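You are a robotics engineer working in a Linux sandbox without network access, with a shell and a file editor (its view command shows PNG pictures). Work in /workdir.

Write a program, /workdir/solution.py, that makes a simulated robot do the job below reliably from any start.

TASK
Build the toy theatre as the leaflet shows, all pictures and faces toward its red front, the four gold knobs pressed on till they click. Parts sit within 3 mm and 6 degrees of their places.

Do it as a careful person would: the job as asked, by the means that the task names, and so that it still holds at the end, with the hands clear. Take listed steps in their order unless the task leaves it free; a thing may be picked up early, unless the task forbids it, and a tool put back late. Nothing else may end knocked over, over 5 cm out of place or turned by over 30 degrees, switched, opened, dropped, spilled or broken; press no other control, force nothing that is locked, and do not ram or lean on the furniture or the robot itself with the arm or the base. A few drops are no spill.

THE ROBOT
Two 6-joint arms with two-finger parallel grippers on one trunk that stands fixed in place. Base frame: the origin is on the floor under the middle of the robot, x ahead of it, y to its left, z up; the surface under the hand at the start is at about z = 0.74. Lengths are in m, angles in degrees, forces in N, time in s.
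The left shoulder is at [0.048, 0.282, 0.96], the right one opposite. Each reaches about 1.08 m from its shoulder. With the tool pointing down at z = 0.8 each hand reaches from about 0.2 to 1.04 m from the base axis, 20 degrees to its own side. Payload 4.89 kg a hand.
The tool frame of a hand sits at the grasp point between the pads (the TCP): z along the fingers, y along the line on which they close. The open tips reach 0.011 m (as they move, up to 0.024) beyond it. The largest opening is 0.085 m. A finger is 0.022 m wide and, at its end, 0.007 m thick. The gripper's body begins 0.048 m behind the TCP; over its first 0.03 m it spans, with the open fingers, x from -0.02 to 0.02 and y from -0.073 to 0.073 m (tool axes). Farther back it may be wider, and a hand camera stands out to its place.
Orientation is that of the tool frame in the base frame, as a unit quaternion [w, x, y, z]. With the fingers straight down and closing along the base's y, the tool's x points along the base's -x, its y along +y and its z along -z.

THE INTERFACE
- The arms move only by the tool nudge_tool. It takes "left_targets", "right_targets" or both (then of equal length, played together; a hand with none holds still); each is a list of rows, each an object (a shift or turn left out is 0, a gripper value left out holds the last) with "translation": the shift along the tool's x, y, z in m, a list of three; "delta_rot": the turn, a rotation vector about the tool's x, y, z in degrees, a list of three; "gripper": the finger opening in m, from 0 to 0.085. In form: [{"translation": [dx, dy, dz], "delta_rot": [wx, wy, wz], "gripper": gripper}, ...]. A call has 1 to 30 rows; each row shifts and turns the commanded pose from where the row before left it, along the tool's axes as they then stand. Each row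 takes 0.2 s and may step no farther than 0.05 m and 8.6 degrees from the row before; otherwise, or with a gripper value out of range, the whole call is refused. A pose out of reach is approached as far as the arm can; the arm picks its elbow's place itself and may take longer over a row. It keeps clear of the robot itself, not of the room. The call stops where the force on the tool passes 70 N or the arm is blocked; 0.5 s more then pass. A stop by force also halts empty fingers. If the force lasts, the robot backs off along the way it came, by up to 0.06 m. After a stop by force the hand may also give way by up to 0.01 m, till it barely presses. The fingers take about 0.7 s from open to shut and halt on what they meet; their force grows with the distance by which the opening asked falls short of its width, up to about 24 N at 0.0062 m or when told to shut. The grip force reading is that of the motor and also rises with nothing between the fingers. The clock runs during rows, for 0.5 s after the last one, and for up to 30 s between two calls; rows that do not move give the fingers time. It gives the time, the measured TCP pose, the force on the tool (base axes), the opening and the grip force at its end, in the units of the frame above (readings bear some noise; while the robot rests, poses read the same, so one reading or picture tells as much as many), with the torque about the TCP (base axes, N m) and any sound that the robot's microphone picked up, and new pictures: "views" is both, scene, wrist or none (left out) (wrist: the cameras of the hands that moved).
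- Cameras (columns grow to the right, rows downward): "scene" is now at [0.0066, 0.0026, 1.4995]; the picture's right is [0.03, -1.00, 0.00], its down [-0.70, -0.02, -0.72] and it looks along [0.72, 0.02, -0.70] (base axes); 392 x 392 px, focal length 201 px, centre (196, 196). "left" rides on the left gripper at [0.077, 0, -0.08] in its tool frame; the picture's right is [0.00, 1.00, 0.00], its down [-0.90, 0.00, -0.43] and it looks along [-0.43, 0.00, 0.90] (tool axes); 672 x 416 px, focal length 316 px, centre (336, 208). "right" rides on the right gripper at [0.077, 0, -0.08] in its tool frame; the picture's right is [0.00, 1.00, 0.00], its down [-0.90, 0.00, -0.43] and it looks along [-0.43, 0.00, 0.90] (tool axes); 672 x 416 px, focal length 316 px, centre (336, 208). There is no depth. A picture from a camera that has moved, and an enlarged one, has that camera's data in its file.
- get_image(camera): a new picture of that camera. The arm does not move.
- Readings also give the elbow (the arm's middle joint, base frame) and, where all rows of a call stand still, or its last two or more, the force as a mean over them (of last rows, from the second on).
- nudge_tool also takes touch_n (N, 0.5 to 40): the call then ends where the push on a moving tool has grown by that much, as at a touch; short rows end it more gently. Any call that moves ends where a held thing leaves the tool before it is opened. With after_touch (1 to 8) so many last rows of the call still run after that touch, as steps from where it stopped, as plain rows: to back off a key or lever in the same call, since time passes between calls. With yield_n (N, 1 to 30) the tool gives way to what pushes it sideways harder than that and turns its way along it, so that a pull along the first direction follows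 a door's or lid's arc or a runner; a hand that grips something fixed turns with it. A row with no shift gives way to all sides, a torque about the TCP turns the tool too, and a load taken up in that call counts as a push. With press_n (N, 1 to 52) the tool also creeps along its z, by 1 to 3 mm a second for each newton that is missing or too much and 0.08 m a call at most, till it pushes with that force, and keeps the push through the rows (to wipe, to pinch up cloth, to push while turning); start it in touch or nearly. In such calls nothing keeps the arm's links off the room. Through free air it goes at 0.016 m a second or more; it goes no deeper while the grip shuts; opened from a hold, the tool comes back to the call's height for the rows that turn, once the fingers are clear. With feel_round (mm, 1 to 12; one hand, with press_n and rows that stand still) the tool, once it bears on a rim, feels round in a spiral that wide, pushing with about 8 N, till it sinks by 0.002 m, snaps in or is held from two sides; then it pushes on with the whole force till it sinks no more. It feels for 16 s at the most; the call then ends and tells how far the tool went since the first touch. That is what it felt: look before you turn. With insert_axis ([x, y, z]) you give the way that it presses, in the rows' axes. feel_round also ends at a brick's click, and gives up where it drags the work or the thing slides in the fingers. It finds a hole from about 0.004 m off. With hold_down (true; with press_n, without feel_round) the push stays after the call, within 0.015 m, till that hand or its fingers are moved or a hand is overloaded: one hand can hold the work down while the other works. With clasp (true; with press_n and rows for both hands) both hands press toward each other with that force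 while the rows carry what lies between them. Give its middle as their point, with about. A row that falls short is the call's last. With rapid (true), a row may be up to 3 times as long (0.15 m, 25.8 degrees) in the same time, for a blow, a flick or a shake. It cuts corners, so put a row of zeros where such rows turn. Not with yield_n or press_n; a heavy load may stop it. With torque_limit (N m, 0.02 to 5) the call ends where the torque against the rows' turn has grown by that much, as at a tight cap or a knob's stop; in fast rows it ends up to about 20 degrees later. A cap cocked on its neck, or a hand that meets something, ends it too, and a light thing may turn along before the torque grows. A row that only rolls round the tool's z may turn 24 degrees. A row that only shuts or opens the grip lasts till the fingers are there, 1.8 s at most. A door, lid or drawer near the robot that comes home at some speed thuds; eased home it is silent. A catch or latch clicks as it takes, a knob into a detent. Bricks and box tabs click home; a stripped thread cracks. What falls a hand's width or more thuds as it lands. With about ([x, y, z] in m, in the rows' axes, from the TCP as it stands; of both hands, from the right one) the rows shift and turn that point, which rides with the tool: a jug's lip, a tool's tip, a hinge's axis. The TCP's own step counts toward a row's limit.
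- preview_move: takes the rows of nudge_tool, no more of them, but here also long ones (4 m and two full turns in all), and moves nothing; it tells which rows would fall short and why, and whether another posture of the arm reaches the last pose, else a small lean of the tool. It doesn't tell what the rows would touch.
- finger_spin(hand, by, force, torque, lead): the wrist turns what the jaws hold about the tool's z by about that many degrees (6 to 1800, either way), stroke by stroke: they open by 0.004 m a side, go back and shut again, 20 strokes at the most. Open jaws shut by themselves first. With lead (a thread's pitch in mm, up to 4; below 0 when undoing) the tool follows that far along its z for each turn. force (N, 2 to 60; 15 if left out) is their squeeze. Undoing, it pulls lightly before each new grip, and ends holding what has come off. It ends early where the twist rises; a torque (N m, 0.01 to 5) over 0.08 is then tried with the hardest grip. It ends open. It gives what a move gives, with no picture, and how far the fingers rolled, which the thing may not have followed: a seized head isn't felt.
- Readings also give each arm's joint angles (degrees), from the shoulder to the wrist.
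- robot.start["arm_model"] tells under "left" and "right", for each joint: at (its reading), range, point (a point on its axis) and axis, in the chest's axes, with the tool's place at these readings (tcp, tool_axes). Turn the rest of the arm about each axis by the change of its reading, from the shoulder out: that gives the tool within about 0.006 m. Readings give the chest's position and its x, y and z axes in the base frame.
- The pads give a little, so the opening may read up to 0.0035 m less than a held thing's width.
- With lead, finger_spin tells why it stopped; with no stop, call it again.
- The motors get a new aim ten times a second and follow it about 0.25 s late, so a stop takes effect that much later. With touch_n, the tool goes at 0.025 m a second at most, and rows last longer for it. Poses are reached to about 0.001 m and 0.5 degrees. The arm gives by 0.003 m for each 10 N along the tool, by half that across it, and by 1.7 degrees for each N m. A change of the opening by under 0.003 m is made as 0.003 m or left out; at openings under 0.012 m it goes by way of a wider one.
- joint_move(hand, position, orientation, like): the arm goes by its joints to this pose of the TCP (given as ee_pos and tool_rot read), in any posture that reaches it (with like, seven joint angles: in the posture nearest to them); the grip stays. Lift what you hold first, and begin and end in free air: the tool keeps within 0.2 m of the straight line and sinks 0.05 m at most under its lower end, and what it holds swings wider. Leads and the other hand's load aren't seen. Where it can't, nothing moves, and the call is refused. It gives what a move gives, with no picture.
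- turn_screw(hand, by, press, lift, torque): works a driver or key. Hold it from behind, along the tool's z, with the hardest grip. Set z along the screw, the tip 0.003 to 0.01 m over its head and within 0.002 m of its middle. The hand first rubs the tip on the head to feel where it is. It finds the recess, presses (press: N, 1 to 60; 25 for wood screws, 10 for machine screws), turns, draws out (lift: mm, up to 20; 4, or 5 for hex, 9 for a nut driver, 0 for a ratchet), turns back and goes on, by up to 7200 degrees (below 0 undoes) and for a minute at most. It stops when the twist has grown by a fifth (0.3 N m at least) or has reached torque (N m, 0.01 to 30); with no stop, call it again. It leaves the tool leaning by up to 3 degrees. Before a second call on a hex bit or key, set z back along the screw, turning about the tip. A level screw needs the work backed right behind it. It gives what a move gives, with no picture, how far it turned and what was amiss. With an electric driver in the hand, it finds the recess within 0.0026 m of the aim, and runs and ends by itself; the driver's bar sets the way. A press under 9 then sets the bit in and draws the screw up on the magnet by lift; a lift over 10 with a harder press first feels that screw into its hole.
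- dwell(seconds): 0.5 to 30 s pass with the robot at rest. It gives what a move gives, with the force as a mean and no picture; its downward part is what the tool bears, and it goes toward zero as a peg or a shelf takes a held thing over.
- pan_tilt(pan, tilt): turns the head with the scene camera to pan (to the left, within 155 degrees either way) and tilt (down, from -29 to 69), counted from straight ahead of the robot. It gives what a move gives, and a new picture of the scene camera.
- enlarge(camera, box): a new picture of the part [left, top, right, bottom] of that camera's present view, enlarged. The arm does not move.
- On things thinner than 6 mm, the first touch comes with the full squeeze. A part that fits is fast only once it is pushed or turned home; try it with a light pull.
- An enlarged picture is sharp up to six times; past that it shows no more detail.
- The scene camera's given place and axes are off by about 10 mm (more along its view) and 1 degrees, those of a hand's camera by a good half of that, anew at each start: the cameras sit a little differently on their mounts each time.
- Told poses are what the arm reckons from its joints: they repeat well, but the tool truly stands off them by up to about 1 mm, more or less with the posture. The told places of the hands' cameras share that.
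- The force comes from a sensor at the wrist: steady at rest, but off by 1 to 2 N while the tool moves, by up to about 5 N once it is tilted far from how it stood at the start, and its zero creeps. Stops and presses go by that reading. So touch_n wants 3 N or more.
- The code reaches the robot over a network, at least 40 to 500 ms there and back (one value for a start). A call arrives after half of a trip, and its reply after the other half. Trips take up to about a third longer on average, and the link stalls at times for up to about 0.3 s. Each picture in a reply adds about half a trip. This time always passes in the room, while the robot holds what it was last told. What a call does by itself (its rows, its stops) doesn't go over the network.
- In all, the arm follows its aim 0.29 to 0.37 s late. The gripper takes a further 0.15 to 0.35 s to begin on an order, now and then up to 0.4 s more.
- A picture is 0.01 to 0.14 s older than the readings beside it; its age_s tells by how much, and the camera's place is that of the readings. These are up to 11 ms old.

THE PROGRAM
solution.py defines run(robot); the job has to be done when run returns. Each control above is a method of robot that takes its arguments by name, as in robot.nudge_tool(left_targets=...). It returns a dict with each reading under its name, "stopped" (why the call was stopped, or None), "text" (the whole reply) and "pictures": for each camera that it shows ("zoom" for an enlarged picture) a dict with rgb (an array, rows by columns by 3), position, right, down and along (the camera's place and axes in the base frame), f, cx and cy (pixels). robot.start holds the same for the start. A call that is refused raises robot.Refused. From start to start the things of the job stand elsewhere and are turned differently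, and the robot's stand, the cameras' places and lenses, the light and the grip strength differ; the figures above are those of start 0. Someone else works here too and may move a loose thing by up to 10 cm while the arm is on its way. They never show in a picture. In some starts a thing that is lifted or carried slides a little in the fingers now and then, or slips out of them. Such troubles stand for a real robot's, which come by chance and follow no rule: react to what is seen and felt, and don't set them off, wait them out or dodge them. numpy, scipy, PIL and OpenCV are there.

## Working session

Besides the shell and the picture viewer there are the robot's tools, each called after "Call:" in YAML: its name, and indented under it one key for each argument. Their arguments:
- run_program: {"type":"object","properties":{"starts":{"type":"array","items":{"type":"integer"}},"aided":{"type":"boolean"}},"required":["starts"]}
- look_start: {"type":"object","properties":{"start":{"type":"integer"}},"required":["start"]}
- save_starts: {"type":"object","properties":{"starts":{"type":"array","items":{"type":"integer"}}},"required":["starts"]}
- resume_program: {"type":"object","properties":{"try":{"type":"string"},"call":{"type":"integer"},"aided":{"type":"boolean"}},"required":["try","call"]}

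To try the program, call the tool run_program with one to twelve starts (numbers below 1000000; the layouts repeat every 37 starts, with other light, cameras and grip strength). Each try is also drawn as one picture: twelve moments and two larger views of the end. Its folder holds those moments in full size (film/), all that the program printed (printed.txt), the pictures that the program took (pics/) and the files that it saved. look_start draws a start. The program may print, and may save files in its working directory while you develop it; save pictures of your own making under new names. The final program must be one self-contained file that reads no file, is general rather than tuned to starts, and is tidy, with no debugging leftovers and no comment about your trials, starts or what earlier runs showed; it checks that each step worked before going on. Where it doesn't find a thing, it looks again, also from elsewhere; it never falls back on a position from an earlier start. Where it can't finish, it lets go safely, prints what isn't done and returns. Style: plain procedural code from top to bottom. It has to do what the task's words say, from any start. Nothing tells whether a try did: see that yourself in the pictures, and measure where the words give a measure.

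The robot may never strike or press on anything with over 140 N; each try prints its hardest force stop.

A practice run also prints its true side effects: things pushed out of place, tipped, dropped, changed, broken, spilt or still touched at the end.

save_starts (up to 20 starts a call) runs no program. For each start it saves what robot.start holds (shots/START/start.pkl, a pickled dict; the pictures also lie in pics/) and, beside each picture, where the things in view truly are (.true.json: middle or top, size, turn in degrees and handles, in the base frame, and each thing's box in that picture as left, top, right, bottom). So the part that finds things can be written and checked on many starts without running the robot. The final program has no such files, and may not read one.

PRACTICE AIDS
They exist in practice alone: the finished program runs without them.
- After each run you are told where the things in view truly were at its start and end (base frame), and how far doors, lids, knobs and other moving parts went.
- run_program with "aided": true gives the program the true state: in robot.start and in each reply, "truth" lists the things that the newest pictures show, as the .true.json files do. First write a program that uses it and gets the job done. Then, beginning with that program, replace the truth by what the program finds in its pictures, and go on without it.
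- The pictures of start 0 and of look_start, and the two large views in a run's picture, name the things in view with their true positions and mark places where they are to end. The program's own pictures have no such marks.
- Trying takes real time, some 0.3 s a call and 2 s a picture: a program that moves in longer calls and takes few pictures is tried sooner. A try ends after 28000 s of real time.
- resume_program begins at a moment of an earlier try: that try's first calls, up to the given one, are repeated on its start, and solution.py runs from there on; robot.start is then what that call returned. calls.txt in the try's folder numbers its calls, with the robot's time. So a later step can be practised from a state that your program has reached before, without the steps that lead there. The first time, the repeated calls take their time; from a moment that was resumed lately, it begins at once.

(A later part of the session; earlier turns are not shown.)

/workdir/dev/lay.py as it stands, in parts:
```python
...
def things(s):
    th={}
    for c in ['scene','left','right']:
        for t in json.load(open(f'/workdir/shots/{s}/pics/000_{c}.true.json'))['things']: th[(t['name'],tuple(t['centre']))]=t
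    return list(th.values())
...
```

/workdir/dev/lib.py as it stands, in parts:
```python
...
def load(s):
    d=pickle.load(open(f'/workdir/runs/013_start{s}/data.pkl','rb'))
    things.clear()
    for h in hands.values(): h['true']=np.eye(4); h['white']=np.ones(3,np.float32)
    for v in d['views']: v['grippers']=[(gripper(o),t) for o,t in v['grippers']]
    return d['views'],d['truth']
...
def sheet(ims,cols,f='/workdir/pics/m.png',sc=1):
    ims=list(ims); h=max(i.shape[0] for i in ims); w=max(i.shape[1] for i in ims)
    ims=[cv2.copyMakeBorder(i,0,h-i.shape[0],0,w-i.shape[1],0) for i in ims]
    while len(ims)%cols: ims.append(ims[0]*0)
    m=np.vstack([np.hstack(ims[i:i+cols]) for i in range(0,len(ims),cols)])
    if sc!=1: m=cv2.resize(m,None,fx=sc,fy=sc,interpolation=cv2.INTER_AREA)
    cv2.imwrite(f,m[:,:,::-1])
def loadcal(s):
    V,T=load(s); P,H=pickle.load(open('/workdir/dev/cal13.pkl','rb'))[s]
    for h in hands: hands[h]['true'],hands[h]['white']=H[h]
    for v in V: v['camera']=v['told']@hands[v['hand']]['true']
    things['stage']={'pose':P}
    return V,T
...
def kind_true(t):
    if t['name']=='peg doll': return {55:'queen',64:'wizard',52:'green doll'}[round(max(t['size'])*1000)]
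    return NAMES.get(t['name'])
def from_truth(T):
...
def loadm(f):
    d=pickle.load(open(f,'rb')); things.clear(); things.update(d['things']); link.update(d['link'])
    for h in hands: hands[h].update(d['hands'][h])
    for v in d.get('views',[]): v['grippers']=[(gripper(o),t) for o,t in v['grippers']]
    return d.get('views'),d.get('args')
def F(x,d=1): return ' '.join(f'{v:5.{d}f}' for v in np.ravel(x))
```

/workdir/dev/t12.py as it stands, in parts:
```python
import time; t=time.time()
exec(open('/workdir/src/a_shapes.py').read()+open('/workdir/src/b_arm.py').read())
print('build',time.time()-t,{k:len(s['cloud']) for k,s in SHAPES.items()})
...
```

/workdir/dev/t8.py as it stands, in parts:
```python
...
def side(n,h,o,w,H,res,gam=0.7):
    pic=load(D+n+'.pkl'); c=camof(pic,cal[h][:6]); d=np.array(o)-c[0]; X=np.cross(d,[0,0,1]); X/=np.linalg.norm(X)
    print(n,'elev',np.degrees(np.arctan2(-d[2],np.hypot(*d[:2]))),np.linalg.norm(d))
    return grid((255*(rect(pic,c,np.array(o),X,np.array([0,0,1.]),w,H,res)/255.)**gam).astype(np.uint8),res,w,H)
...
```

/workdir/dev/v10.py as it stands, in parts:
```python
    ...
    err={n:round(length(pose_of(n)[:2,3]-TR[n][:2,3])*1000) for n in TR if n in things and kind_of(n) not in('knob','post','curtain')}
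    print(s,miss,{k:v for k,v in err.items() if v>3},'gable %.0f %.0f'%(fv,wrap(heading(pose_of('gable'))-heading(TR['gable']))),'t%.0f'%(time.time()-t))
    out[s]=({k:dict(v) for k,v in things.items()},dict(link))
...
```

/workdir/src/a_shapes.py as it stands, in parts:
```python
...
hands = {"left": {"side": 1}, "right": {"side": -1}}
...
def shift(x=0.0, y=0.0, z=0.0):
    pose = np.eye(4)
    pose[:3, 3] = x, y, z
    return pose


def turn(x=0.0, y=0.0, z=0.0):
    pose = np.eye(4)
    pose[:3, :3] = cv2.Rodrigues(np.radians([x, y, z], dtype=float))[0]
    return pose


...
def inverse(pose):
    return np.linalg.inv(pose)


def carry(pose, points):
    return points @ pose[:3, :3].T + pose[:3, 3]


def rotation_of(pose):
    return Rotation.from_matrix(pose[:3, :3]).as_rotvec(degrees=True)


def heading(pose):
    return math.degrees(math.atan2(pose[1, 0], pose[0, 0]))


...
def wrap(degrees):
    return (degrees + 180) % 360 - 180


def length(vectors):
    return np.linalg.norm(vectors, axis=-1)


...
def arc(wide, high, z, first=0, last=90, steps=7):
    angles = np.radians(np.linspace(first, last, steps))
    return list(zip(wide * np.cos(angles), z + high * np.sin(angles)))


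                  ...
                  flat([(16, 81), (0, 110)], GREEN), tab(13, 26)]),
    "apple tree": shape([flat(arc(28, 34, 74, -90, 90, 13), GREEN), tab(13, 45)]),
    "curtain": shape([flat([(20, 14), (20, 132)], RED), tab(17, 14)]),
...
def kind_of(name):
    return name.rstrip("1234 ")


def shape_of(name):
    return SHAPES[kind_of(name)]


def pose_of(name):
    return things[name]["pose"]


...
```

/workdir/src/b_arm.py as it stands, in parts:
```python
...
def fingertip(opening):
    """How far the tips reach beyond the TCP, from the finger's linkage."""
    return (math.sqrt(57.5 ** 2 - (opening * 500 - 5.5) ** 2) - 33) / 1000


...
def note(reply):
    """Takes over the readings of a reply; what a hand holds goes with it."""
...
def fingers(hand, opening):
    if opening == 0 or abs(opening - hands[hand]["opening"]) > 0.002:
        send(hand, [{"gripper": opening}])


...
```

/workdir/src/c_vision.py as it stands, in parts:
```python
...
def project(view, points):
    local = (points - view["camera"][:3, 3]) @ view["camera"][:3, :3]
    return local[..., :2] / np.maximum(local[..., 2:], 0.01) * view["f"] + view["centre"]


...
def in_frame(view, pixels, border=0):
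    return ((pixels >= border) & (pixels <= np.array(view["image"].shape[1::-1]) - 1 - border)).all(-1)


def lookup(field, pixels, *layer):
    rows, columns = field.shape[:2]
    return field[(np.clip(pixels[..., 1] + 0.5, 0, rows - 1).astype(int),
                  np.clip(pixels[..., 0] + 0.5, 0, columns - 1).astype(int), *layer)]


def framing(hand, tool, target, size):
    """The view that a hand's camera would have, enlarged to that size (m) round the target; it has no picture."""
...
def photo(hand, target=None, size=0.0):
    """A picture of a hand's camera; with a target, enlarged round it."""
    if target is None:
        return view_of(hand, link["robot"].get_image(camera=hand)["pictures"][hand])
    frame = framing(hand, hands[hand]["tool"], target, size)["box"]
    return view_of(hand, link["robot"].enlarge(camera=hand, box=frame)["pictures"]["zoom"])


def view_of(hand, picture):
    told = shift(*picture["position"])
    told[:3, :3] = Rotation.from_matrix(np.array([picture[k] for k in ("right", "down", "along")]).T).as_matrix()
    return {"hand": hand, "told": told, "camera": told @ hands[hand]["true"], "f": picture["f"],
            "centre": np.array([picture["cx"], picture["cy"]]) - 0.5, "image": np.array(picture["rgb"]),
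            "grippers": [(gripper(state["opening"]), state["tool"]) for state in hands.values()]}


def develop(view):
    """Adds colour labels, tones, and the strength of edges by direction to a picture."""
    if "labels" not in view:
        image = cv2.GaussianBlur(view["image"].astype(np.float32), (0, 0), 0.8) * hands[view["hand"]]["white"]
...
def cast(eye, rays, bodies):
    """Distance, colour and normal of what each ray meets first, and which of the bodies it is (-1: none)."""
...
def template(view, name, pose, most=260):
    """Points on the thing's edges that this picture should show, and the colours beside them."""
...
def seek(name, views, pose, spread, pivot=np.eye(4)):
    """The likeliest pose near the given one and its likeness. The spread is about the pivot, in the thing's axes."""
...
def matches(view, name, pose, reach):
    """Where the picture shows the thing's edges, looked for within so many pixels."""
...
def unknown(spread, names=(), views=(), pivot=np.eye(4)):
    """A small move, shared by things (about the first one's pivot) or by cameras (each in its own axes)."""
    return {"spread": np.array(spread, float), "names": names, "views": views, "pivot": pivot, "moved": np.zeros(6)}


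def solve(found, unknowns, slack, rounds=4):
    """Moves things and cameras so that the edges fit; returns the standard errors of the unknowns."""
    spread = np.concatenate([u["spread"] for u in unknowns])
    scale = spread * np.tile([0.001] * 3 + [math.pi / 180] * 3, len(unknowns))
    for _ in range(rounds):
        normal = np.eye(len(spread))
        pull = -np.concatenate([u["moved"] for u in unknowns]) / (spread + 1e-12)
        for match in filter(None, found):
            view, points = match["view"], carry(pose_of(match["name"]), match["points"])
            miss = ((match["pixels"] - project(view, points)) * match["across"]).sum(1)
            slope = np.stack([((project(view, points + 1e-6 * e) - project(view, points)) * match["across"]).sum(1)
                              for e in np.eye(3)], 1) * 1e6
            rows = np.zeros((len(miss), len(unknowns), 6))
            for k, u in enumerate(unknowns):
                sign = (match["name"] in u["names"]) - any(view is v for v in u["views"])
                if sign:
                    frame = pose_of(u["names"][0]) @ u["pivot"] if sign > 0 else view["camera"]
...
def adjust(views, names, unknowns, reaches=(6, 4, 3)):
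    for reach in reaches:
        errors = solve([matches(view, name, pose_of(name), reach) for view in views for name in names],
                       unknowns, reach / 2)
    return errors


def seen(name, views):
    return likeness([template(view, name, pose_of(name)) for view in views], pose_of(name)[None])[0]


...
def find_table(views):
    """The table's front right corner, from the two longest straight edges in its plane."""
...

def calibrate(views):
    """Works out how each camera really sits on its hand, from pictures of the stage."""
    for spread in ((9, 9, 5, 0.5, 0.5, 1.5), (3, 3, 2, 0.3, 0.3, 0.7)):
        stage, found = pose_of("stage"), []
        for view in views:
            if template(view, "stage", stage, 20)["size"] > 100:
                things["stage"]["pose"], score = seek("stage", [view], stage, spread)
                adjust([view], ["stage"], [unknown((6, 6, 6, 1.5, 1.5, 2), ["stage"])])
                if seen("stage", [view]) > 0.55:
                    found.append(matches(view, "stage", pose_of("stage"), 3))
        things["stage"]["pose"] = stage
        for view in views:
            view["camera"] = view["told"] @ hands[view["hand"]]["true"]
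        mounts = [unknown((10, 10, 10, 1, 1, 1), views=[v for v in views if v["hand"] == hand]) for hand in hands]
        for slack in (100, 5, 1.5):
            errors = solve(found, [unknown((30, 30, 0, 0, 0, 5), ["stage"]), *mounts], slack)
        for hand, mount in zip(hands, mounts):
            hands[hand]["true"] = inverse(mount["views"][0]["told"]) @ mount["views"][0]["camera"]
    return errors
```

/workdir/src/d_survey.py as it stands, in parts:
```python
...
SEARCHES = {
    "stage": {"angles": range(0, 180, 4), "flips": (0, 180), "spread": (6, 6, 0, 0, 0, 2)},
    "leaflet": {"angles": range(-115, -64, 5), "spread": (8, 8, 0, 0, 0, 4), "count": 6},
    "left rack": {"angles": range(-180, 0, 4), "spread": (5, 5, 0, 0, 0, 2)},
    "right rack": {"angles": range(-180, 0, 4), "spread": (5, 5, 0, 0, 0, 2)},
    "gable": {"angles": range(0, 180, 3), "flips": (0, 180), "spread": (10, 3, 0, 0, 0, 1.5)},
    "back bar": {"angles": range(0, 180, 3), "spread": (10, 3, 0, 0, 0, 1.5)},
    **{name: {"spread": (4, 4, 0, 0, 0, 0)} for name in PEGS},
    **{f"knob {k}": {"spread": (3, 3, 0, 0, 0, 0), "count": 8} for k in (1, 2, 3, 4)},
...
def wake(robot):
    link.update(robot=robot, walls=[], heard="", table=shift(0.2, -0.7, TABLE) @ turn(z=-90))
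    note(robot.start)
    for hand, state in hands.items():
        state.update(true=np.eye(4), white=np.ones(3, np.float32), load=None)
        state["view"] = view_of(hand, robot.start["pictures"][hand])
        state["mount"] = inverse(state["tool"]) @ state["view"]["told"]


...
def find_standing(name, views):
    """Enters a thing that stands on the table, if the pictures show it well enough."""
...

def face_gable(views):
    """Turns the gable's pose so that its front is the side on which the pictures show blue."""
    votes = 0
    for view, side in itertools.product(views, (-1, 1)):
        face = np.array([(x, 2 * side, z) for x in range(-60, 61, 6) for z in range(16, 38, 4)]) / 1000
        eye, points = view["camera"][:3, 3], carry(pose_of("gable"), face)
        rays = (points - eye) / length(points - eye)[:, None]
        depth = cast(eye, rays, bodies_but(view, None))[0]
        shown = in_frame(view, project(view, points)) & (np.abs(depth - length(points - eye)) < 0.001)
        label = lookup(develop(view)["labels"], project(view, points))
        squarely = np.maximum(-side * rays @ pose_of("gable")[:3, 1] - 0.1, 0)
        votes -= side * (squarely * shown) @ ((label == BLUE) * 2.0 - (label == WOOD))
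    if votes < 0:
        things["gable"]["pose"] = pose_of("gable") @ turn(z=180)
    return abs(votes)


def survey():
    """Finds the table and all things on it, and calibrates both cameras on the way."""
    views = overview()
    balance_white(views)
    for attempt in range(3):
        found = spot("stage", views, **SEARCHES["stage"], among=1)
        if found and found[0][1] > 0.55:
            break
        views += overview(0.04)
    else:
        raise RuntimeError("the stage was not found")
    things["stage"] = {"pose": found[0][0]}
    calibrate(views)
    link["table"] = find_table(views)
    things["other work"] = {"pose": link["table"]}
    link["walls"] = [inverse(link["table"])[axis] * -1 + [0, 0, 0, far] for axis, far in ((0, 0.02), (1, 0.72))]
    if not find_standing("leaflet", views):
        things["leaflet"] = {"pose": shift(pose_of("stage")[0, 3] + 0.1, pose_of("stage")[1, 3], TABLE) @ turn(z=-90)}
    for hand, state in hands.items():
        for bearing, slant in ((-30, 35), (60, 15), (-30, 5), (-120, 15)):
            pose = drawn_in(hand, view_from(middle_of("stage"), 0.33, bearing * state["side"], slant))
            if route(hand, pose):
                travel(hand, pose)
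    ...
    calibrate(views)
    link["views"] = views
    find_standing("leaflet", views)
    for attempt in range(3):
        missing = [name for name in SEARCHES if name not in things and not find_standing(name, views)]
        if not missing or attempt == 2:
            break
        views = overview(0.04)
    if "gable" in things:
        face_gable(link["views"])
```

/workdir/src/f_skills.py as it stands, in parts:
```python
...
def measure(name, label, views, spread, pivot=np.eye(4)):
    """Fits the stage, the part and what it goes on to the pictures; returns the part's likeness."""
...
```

```bash
cd /workdir; for k in toadstool hill fir "apple tree" backdrop "curtain" "post"; do echo -n "$k: "; grep -h -A1 "plan $k" runs/014_start*/log.txt | grep look | sed 's/.*look //; s/, -\?0.0\]/]/; s/ //g' | head -8 | paste -sd' '; done; grep -h "stop:" runs/014_start1/log.txt | tail -2; awk '/== back right knob/,/zzz/' runs/014_start1/log.txt | cut -c1-200; sed -n '480,490p' runs/014_start1/calls.txt | paste -sd'|'; cat runs/014_start1/printed.txt | tail -3 | cut -c1-400
```

```text
toadstool: 0.86[0.4,0.3,-0.1][1.3,0.1] 0.86[1.1,-0.8][0.8,0.1,0.0] 0.92[-0.1,-0.1,0.1][0.1,-0.1,-0.1] 0.83[1.2,0.7][-0.5,-0.1,-0.1]
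hill: 0.97[-0.6,-1.5][-0.5,-0.0,0.2] 0.97[0.7,-1.4][-0.6,0.0,-0.0] 0.88[0.5,-1.2][-1.5,0.0,-0.0] 0.93[-0.5,0.2][0.0,0.0,-0.0]
fir: 0.83[-1.8,0.4][4.0,-0.1,-0.1] 0.77[1.9,0.9][1.1,0.1,0.0] 0.87[1.0,-0.2][2.6,0.0,-0.0] 0.85[-0.4,-0.4][-1.5,-0.1,-0.1]
apple tree: 0.85[-0.4,-1.1][0.9,-0.1,0.2] 0.90[0.8,-0.4][3.6,0.2,-0.3] 0.91[0.2,0.2][3.1,0.1,-0.1] 0.88[-0.5,0.1,0.1][0.8,0.0,0.4]
backdrop: 0.90[0.0,1.8,0.1][5.2,0.1] 0.63[0.3,0.8,-0.4][2.8,0.1,-0.2] 0.91[0.4,0.4][3.6,-0.1,-0.1] 0.92[0.2,0.5,0.1][4.3,0.0,-0.1]
curtain: 0.88[0.4,-0.2,-0.2][-2.9,-0.2,-0.1] 0.89[0.3,1.1][-2.6,0.0,0.1] 0.90[-0.8,-0.7,0.2][-2.9,-0.1,0.1] 0.91[0.0,-0.1,-0.4][-2.6,0.1,0.2] 0.85[-0.6,0.0,-0.1][-2.8,0.1] 0.84[-0.2,-0.5][-2.9,0.1,0.3] 0.89[0.6,-0.9,0.1][-2.7,0.1] 0.86[1.0,-0.7][-2.9,-0.0,0.3]
post: 0.97[-0.2,0.7,-0.1][0.1,0.2,-0.1] 0.97[0.5,0.5,0.1][0.1,0.0,0.1] 0.85[-3.9,-1.7][-0.0,0.0,0.0] 0.94[1.0,1.0,0.1][0.1,-0.1,-0.1] 0.82[-0.7,-1.0][-0.3,0.0,0.2] 0.97[-0.9,-1.3][0.0,0.0,0.1] 0.85[-0.7,-0.4,-0.1][-0.1,0.1] 0.96[-0.5,-0.5][0.0,0.1,-0.1]
[473 790]    stop: stopped in row 9 (right hand): the force [] [0.6858, 0.0757, 0.9308] [-0.1, -0.4, 3.4]
[487 820]    stop: stopped in row 10 (left hand): the held  ['heard: thud'] [0.736, 0.2078, 0.9578] [-0.4, -1.0, 0.3]
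[477 794] == back right knob
[477 794]  plan knob 4 left lean 24 worth 0.82
[480 803]   look 1.00 [0.1, -1.0, 0.0] [0.0, 0.0, 0.0]
[483 810]   grip 18.1 [-0.8, -0.5, 0.4]
[487 820]    stop: stopped in row 10 (left hand): the held  ['heard: thud'] [0.736, 0.2078, 0.9578] [-0.4, -1.0, 0.3]
[487 820] !! travel stopped in row 10 (left hand): the held thing left the tool; the commanded pose is now the measured one
[487 820] end
480 803.0 s get_image|481 804.2 s nudge_tool|482 808.2 s nudge_tool|483 809.8 s nudge_tool|484 812.0 s nudge_tool|485 813.3 s nudge_tool|486 816.8 s nudge_tool|487 819.9 s nudge_tool
backdrop the hand met something at the backdrop
gable the gable is not where it was
back right knob stopped in row 10 (left hand): the held thing left the tool; the commanded pose is now the measured one
```

```bash
cd /workdir; python3 - <<'E'
def sub(p,*pairs):
    s=open(p).read()
    for a,b in pairs:
        assert s.count(a)==1,(p,a,s.count(a))
        s=s.replace(a,b)
    open(p,'w').write(s)
open('dev/sub.py','w').write('''def sub(p,*pairs):
    p='/workdir/src/'+p; s=open(p).read()
    for a,b in pairs:
        assert s.count(a)==1,(p,a,s.count(a))
        s=s.replace(a,b)
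    open(p,'w').write(s)
''')
sub('src/a_shapes.py',('arc(28, 34, 74, -90, 90, 13)','arc(28, 35, 73, -90, 90, 13)'))
sub('src/c_vision.py',
('view, points = match["view"], carry(pose_of(match["name"]), match["points"])',
 'view = match["view"]\n            points = carry(pose_of(match["name"]), match["points"]) if match["name"] else match["points"]'),
('''def calibrate(views):
    """Works out how each camera really sits on its hand, from pictures of the stage."""
''','''def finger_match(hand, views):
    """Where a camera's pictures show the plane between its shut fingers: their mirror line."""
    views = [view for view in views if view["hand"] == hand]
    bright = np.max([view["image"].mean(2) for view in views], 0).astype(np.float32)
    slope = np.abs(cv2.Sobel(cv2.GaussianBlur(np.minimum(bright, np.median(bright) * 0.7), (0, 0), 1), -1, 1, 0))
    tool = views[0]["told"] @ inverse(hands[hand]["mount"])
    points = carry(tool, np.array([(0.009, 0, fingertip(0) - back) for back in (0.002, 0.014, 0.026)]))
    top, middle, bottom = project(views[0], points)
    columns, reach = middle[0] + np.arange(-14, 14, 0.1), np.arange(5, 50, 0.5)
    rows = [[np.interp(columns[:, None] + side * reach, np.arange(len(row)), row) for side in (-1, 1)]
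            for row in slope[round(top[1]):round(bottom[1])]]
    column = columns[sum((left * right).sum(1) for left, right in rows).argmax()]
    return {"view": views[0], "name": None, "points": points[1:2], "pixels": np.array([[column, middle[1]]]),
            "across": np.array([[1.0, 0.0]]), "weight": np.array([20000.0])}


def calibrate(views):
    """Works out how each camera really sits on its hand, from pictures of the stage and of its own fingers."""
'''),
('''        mounts = [unknown((10''','''        found += [finger_match(hand, views) for hand in hands]
        mounts = [unknown((10'''),
('''            errors = solve(found, [unknown((30, 30, 0, 0, 0, 5), ["stage"]), *mounts], slack)''','''            solve(found, [unknown((30, 30, 0, 0, 0, 5), ["stage"]), *mounts], slack)'''),
('''@ mount["views"][0]["camera"]
    return errors''','''@ mount["views"][0]["camera"]
'''))
E
cd dev; cat > f1.py <<'E'
from lib import *
import json
from PIL import Image
for s in (0,1,9,13):
    loadm(sorted(glob.glob(f'../runs/014_start{s}/m*.pkl'))[0]); o=f'{s} '
    for h in hands:
        V=[]
        for f in sorted(glob.glob(f'../runs/014_start{s}/pics/*_{h}.png'))[:8]:
            if int(os.path.basename(f)[:3]) in range(1,37):
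                j=json.load(open(f[:-4]+'.json')); j['rgb']=np.array(Image.open(f))[...,:3]; V.append(view_of(h,j))
        for n in (3,len(V)):
            m=finger_match(h,V[:n]); d=(m['pixels']-project(V[0],m['points']))[0,0]
            o+=f'{h} n{n} {d/316*carry(inverse(V[0]["camera"]),m["points"])[0,2]*1000:.2f}  '
    print(o)
E
python3 f1.py; ls ../runs/014_start0/pics | head -20 | paste -sd' '
```

```text
0 left n3 1.22  left n7 1.29  right n3 -0.70  right n4 -0.67  
1 left n3 -0.50  left n7 -3.57  right n3 -0.24  right n4 -0.20  
9 left n3 -1.41  left n7 -1.37  right n3 -2.56  right n4 -2.56  
13 left n3 -0.31  left n7 2.57  right n3 -0.58  right n3 -0.58  
000_left.json 000_left.png 000_right.json 000_right.png 000_scene.json 000_scene.png 007_left.json 007_left.png 009_right.json 009_right.png 012_left.json 012_left.png 014_right.json 014_right.png 016_left.json 016_left.png 019_right.json 019_right.png 024_left.json 024_left.png
```

```bash
cd /workdir/dev; cat > f2.py <<'E'
from lib import *
import json
from PIL import Image
ims=[]
for s in (0,1,9,13):
    loadm(sorted(glob.glob(f'../runs/014_start{s}/m*.pkl'))[0])
    for h in hands:
        V=[]
        for f in sorted(glob.glob(f'../runs/014_start{s}/pics/*_{h}.png'))[:8]:
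            if int(os.path.basename(f)[:3]) in range(1,37):
                j=json.load(open(f[:-4]+'.json')); j['rgb']=np.array(Image.open(f))[...,:3]; V.append(view_of(h,j))
        m=finger_match(h,V[:3]); im=np.max([v['image'] for v in V[:3]],0); im=(255*(im/255.)**.6).astype(np.uint8)
        im=cv2.resize(im[200:330,276:396],None,fx=3,fy=3,interpolation=cv2.INTER_CUBIC)
        for p,c in ((m['pixels'][0],(255,0,0)),(project(V[0],m['points'])[0],(0,255,0))):
            cv2.circle(im,(int((p[0]-276+.5)*3),int((p[1]-200+.5)*3)),2,c,-1)
        ims.append(im)
sheet(ims,4)
E
python3 f2.py
```

```text
(no output)
```

View /workdir/pics/m.png

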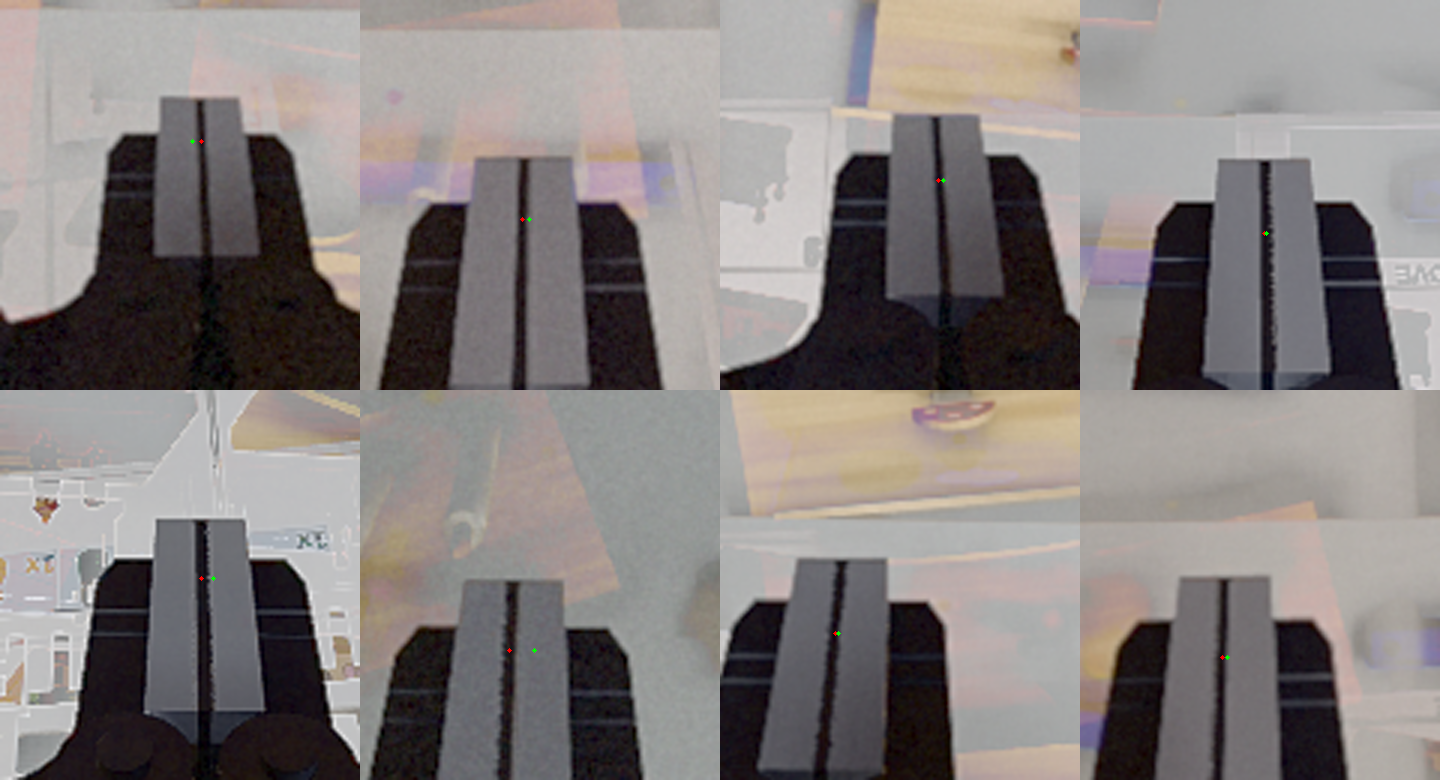

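```bash
cd /workdir/dev; cat > f3.py <<'E'
from lib import *
ims=[]
for s,keys in ((0,('apple tree','left curtain')),(9,('apple tree','left curtain'))):
    for key in keys:
        c=[]
        for f in sorted(glob.glob(f'../runs/014_start{s}/m*.pkl')):
            V,(name,label,spread,pivot)=loadm(f)
            if label==key: c.append(f)
        V,(name,label,spread,pivot)=loadm(c[1]); v=V[0]; h=v['hand']; T=hands[h]['tool']
        im=(255*(v['image']/255.)**.6).astype(np.uint8); im=cv2.resize(im[170:330,276:396],None,fx=3,fy=3,interpolation=cv2.INTER_CUBIC)
        for z in np.arange(0,.03,.003):
            p=project(v,carry(T,np.array([.011,0,fingertip(.004)-z]))); cv2.circle(im,(int((p[0]-276+.5)*3),int((p[1]-170+.5)*3)),2,(0,255,0),-1)
        c0=v['camera'].copy(); measure(name,label,V,spread,pivot); d=inverse(c0)@v['camera']; print(s,h,F(d[:3,3]*1000),F(rotation_of(d),2),'tool y',F(T[:3,1],2),F(hands[h]['hold'][:3,1],2))
        for p in project(v,carry(pose_of(name),template(v,name,pose_of(name))['points'])): cv2.circle(im,(int((p[0]-276+.5)*3),int((p[1]-170+.5)*3)),1,(0,255,255),-1)
        ims.append(im)
sheet(ims,4)
E
python3 f3.py
```

```text
0 left   0.0  -0.0  -0.0  0.00  0.00 -0.01 tool y -0.99  0.12 -0.00 -0.02 -1.00 -0.00
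0 right  -0.0   0.0  -0.3  0.00  0.01 -0.00 tool y  0.99 -0.11 -0.00  0.00  1.00 -0.00
9 left   0.1   0.1   0.0 -0.01  0.01 -0.00 tool y -0.94  0.35  0.00  0.00 -1.00 -0.01
9 right   0.1  -0.1   0.2  0.00  0.01 -0.00 tool y  0.93 -0.36  0.01  0.00  1.00  0.01
```

View /workdir/pics/m.png

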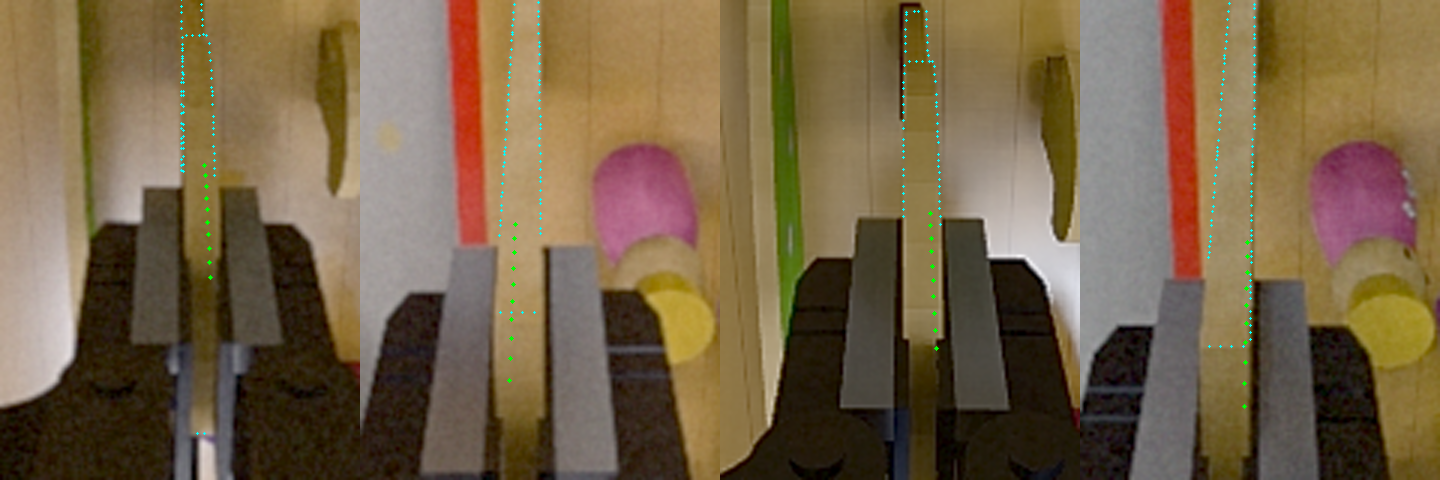

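```bash
cd /workdir/dev; cat > f4.py <<'E'
from lib import *
for s in (0,9):
    fs=sorted(glob.glob(f'../runs/014_start{s}/m*.pkl'))
    for f in fs[::14]:
        V,_=loadm(f)
        o=''
        for v in sorted(V,key=lambda v:v['hand']):
            h=v['hand']; d=inverse(hands[h]['mount'])@inverse(hands[h]['tool'])@v['told']; o+=h+F(d[:3,3]*1000)+F(rotation_of(d),2)+'   '
        print(s,o)
    print(hands['left']['mount'])
E
python3 f4.py; cat ../start0/pics/000_left.json; cat ../runs/014_start0/pics/012_left.json
```

```text
0 left -0.1  -0.2  -0.2 0.06 -0.01  0.13   right -0.6  -0.5   0.1 0.01 -0.10  0.00   
0 left -1.8   0.0  -0.5 0.05 -0.06  0.06   right -0.3  -0.2  -0.1 0.01  0.01  0.12   
0 left -1.9   0.1  -0.2 0.02  0.07  0.03   right -0.3  -0.2  -0.1 0.01  0.01  0.12   
0 left -0.1   0.0  -0.2 0.01 -0.01  0.08   right  1.7  -0.5  -0.1 0.03  0.00  0.01   
0 left -2.1  -0.1  -0.2 0.12 -0.03 -0.06   right -1.1  -0.2   0.1 0.05  0.04 -0.04   
[[ 0.002 -0.902 -0.431  0.076]
 [ 1.     0.002  0.001  0.001]
 [ 0.    -0.431  0.902 -0.08 ]
 [ 0.     0.     0.     1.   ]]
9 left  0.2   0.2   0.3 0.09 -0.06 -0.05   right  2.1   1.1   0.6-0.18 -0.02 -0.06   
9 left  0.2  -1.1  -0.5 0.07 -0.06  0.04   right  2.4   0.5  -0.3-0.07  0.01  0.06   
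9 left  0.3   0.2   0.0 0.04 -0.11 -0.11   right  0.8   1.5   0.7-0.12 -0.03 -0.00   
9 left  2.5  -0.3   0.2-0.02 -0.06 -0.00   right  0.2  -0.4   0.1-0.02  0.02  0.06   
[[-0.001 -0.903 -0.43   0.076]
 [ 1.    -0.001  0.    -0.001]
 [-0.001 -0.43   0.903 -0.081]
 [ 0.     0.     0.     1.   ]]
{"position": [0.5122, 0.2415, 1.1455], "right": [-0.0019, 1.0, -0.0002], "down": [0.9022, 0.0018, 0.4314], "along": [0.4314, 0.0006, -0.9022], "f": 316.3, "cx": 336.0, "cy": 208.0, "age_s": 0.039}{"position": [0.5322, 0.2207, 1.1857], "right": [-0.0003, 1.0, -0.0011], "down": [0.9369, 0.0007, 0.3497], "along": [0.3497, -0.001, -0.9369], "f": 316.3, "cx": 336.0, "cy": 208.0, "age_s": 0.029}
```

```bash
cd /workdir/dev; cat > f5.py <<'E'
from lib import *
MOUNT=shift(.077,0,-.08); MOUNT[:3,:3]=np.array([[0,1,0],[-.9022,0,-.4313],[-.4313,0,.9022]]).T
for s in map(int,sys.argv[1:]):
    V,T=loadcal(s); stage=pose_of('stage'); found=[]; link['walls']=[]
    for v in V:
        v['tool']=v['grippers'][list(hands).index(v['hand'])][1]; v['d']=v['told'][:3,3]-(v['tool']@MOUNT)[:3,3]
        if template(v,'stage',stage,20)['size']>100:
            things['stage']['pose'],_=seek('stage',[v],stage,(3,3,2,.3,.3,.7)); adjust([v],['stage'],[unknown((6,6,6,1.5,1.5,2),['stage'])])
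            if seen('stage',[v])>.55: found.append(matches(v,'stage',pose_of('stage'),3))
    o=f'{s} n{len(found)} d '+' / '.join(F(np.mean([v['d'] for v in V if v['hand']==h],0)*1000)+' sd'+F(np.std([v['d'] for v in V if v['hand']==h],0).mean()*1000) for h in hands)+' | '
    for lam in (-1,0,1,2):
        things['stage']['pose']=stage
        for v in V: v['camera']=shift(*v['d']*(lam-1))@v['told']@hands[v['hand']]['true']
        mounts=[unknown((10,10,10,1,1,1),views=[v for v in V if v['hand']==h]) for h in hands]
        for slack in (100,5,1.5): solve(found,[unknown((30,30,0,0,0,5),['stage']),*mounts],slack)
        r=[]
        for m in found:
            miss=((m['pixels']-project(m['view'],carry(pose_of('stage'),m['points'])))*m['across']).sum(1); r.append(np.average(np.minimum(abs(miss),3),weights=m['weight']+1e-9))
        o+=f'lam{lam}: {np.mean(r):.2f} '
    print(o,flush=True)
E
(python3 f5.py 0 1 2 3 > /tmp/a.txt &  python3 f5.py 6 7 9 12 > /tmp/b.txt; wait); cat /tmp/a.txt /tmp/b.txt
```

```text
0 n14 d   1.4   0.8   0.1 sd  0.3 /   1.1  -0.9   0.1 sd  0.2 | lam-1: 0.41 lam0: 0.27 lam1: 0.35 lam2: 0.53 
1 n13 d  -0.8  -0.8   0.3 sd  0.2 /  -1.0   0.5  -0.0 sd  0.2 | lam-1: 0.43 lam0: 0.25 lam1: 0.41 lam2: 0.68 
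2 n12 d  -0.6  -1.1   0.5 sd  0.2 /  -1.0   0.2   0.4 sd  0.2 | lam-1: 0.46 lam0: 0.31 lam1: 0.30 lam2: 0.42 
3 n14 d   0.5  -1.2   0.4 sd  0.2 /  -0.3  -0.6  -1.6 sd  0.5 | lam-1: 0.37 lam0: 0.29 lam1: 0.33 lam2: 0.45 
6 n12 d   1.0   0.7   0.4 sd  0.2 /   0.8  -0.6   0.1 sd  0.1 | lam-1: 0.29 lam0: 0.26 lam1: 0.38 lam2: 0.57 
7 n12 d   1.2  -1.0   0.4 sd  0.2 /  -0.4  -1.2   0.0 sd  0.3 | lam-1: 0.48 lam0: 0.23 lam1: 0.40 lam2: 0.68 
9 n13 d   0.9  -1.0   0.5 sd  0.3 /  -0.6  -1.0   0.1 sd  0.2 | lam-1: 0.41 lam0: 0.26 lam1: 0.46 lam2: 0.69 
12 n12 d   0.1   0.9   0.2 sd  0.2 /   0.9   0.1  -0.1 sd  0.2 | lam-1: 0.33 lam0: 0.25 lam1: 0.33 lam2: 0.47 
```

```bash
cd /workdir/dev; python3 - <<'E'
from sub import sub
sub('c_vision.py',
('''    if target is None:
        return view_of(hand, link["robot"].get_image(camera=hand)["pictures"][hand])
    frame = framing(hand, hands[hand]["tool"], target, size)["box"]
    return view_of(hand, link["robot"].enlarge(camera=hand, box=frame)["pictures"]["zoom"])


def view_of(hand, picture):
    told = shift(*picture["position"])
    told[:3, :3] = Rotation.from_matrix(np.array([picture[k] for k in ("right", "down", "along")]).T).as_matrix()
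''','''    if target is None:
        return view_of(hand, note(link["robot"].get_image(camera=hand))["pictures"][hand])
    frame = framing(hand, hands[hand]["tool"], target, size)["box"]
    return view_of(hand, note(link["robot"].enlarge(camera=hand, box=frame))["pictures"]["zoom"])


def told_pose(picture):
    pose = shift(*picture["position"])
    pose[:3, :3] = Rotation.from_matrix(np.array([picture[k] for k in ("right", "down", "along")]).T).as_matrix()
    return pose


def view_of(hand, picture):
    """A picture with its camera, whose place is tied to the tool's so that both share their error."""
    told = told_pose(picture)
    told[:3, 3] = (hands[hand]["tool"] @ hands[hand]["mount"])[:3, 3]
'''))
sub('d_survey.py',
('''        state["view"] = view_of(hand, robot.start["pictures"][hand])
        state["mount"] = inverse(state["tool"]) @ state["view"]["told"]
''','''        state["mount"] = inverse(state["tool"]) @ told_pose(robot.start["pictures"][hand])
        state["view"] = view_of(hand, robot.start["pictures"][hand])
'''))
s=open('../src/d_survey.py').read()
a=s.index('def face_gable'); b=s.index('def survey')
s=s[:a]+'''def shown_colours(views, points, normal, bodies):
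    """The colour labels at those of the points that the pictures show, weighted by how squarely they do."""
    votes = np.zeros(DARK + 1)
    for view in views:
        eye, pixels = view["camera"][:3, 3], project(view, points)
        rays = (points - eye) / length(points - eye)[:, None]
        shown = in_frame(view, pixels) & (cast(eye, rays, bodies + view["grippers"])[0] > length(points - eye) - 0.001)
        np.add.at(votes, lookup(develop(view)["labels"], pixels), shown * np.maximum(-rays @ normal - 0.1, 0))
    return votes


def sort_bars(views):
    """Of the loose bars, the gable is the one whose arch shows bare wood; its front is the arch's blue side."""
    loose = [name for name in ("gable", "back bar") if name in things and not things[name].get("seat")]
    rim = np.array([(x, 0, z) for x, z in arc(88, 42, 10, 35, 145, 24)]) / 1000
    woods = [shown_colours(views, carry(pose_of(name), rim), pose_of(name)[:3, 2], []) for name in loose]
    woods = [votes[WOOD] / (votes[WOOD] + votes[BLUE] + 1) for votes in woods]
    if len(loose) == 2 and woods[1] > woods[0]:
        things["gable"], things["back bar"] = things["back bar"], things["gable"]
    if "gable" in loose:
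        pose, bodies = pose_of("gable"), [(shape_of(name), pose_of(name)) for name in things]
        face = np.array([(x, -2, z) for x in range(-60, 61, 6) for z in range(16, 38, 4)]) / 1000
        sides = [pose, pose @ turn(z=180)]
        votes = [shown_colours(views, carry(side, face), -side[:3, 1], bodies) for side in sides]
        things["gable"]["pose"] = sides[np.argmax([2 * v[BLUE] - v[WOOD] for v in votes])]
    return woods


'''+s[b:]
s=s.replace('''    if "gable" in things:
        face_gable(link["views"])''','''    sort_bars(link["views"])''')
open('../src/d_survey.py','w').write(s)
sub('d_survey.py',('''    "gable": {"angles": range(0, 180, 3), "flips": (0, 180), "spread": (10, 3, 0, 0, 0, 1.5)},
    "back bar": {"angles": range(0, 180, 3), "spread": (10, 3, 0, 0, 0, 1.5)},
''','''    **{name: {"angles": range(0, 180, 3), "spread": (10, 3, 0, 0, 0, 1.5)} for name in ("gable", "back bar")},
'''))
E
cat > v11.py <<'E'
from lib import *
MOUNT=shift(.077,0,-.08); MOUNT[:3,:3]=np.array([[0,1,0],[-.9022,0,-.4313],[-.4313,0,.9022]]).T
for s in map(int,sys.argv[1:]):
    V,T=loadcal(s); link['walls']=[]
    for h in hands: hands[h]['mount']=MOUNT
    for v in V:
        v['tool']=v['grippers'][list(hands).index(v['hand'])][1]; v['told'][:3,3]=(v['tool']@MOUNT)[:3,3]; v['camera']=v['told']@hands[v['hand']]['true']
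    calibrate(V); o=f'{s} '
    for h in hands:
        m=finger_match(h,V); o+='%s %.2f '%(h,(m['pixels']-project(m['view'],m['points']))[0,0])
    st=[t for t in T if kind_true(t)=='stage'][0]; o+='stage err'+F((pose_of('stage')[:2,3]-st['centre'][:2])*1000)
    P=pose_of('stage'); from_truth(T); TR={k:v['pose'] for k,v in things.items()}; things.clear(); things['stage']={'pose':P}
    link['table']=find_table(V); things['other work']={'pose':link['table']}
    miss=[n for n in SEARCHES if n not in things and not find_standing(n,V)]
    w=sort_bars(V)
    err={n:round(length(pose_of(n)[:2,3]-TR[n][:2,3])*1000) for n in TR if n in things and kind_of(n) not in('knob','post','curtain')}
    print(o,miss,{k:v for k,v in err.items() if v>2},'woods',F(w,2),'gable %.0f'%wrap(heading(pose_of('gable'))-heading(TR['gable'])),flush=True)
E
(python3 v11.py 0 1 2 3 6 7 > /tmp/a.txt 2>&1 &  python3 v11.py 9 12 13 14 16 18 > /tmp/b.txt 2>&1; wait); cat /tmp/a.txt /tmp/b.txt
```

```text
0 left -0.10 right -0.00 stage err  0.7   0.1 [] {'apple tree': 3, 'backdrop': 3} woods  0.99  0.00 gable 0
1 left -0.00 right -0.00 stage err  0.3  -0.2 [] {'apple tree': 3} woods  0.99  0.00 gable 0
2 left -0.00 right -0.10 stage err -0.3   0.0 [] {'apple tree': 3, 'backdrop': 3} woods  0.99  0.00 gable 0
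3 left 0.10 right -0.00 stage err  0.4   0.3 [] {'fir': 3, 'backdrop': 3, 'apple tree': 3} woods  1.00  0.00 gable 0
6 left -0.00 right -0.00 stage err  0.5  -0.1 [] {'apple tree': 3, 'backdrop': 3} woods  0.99  0.06 gable -0
7 left -0.00 right -0.00 stage err -0.1  -0.1 [] {} woods  0.99  0.01 gable 0
9 left -0.00 right -0.00 stage err -0.1  -0.7 [] {'apple tree': 3, 'backdrop': 3} woods  0.99  0.00 gable -1
12 left -0.00 right -0.00 stage err  0.0  -0.2 [] {'backdrop': 3, 'queen': 3} woods  1.00  0.00 gable -0
13 left -0.00 right -0.00 stage err -0.0   0.3 [] {'fir': 3, 'apple tree': 4, 'backdrop': 4} woods  0.99  0.00 gable -0
14 left -0.00 right -0.00 stage err  0.7  -0.2 [] {'backdrop': 3} woods  0.99  0.00 gable 0
16 left -0.00 right -0.10 stage err -0.0   0.4 [] {'wizard': 8} woods  0.99  0.00 gable 0
18 left -0.00 right 0.10 stage err -0.7  -0.4 [] {'fir': 3, 'backdrop': 3, 'queen': 4} woods  1.00  0.00 gable -0
```

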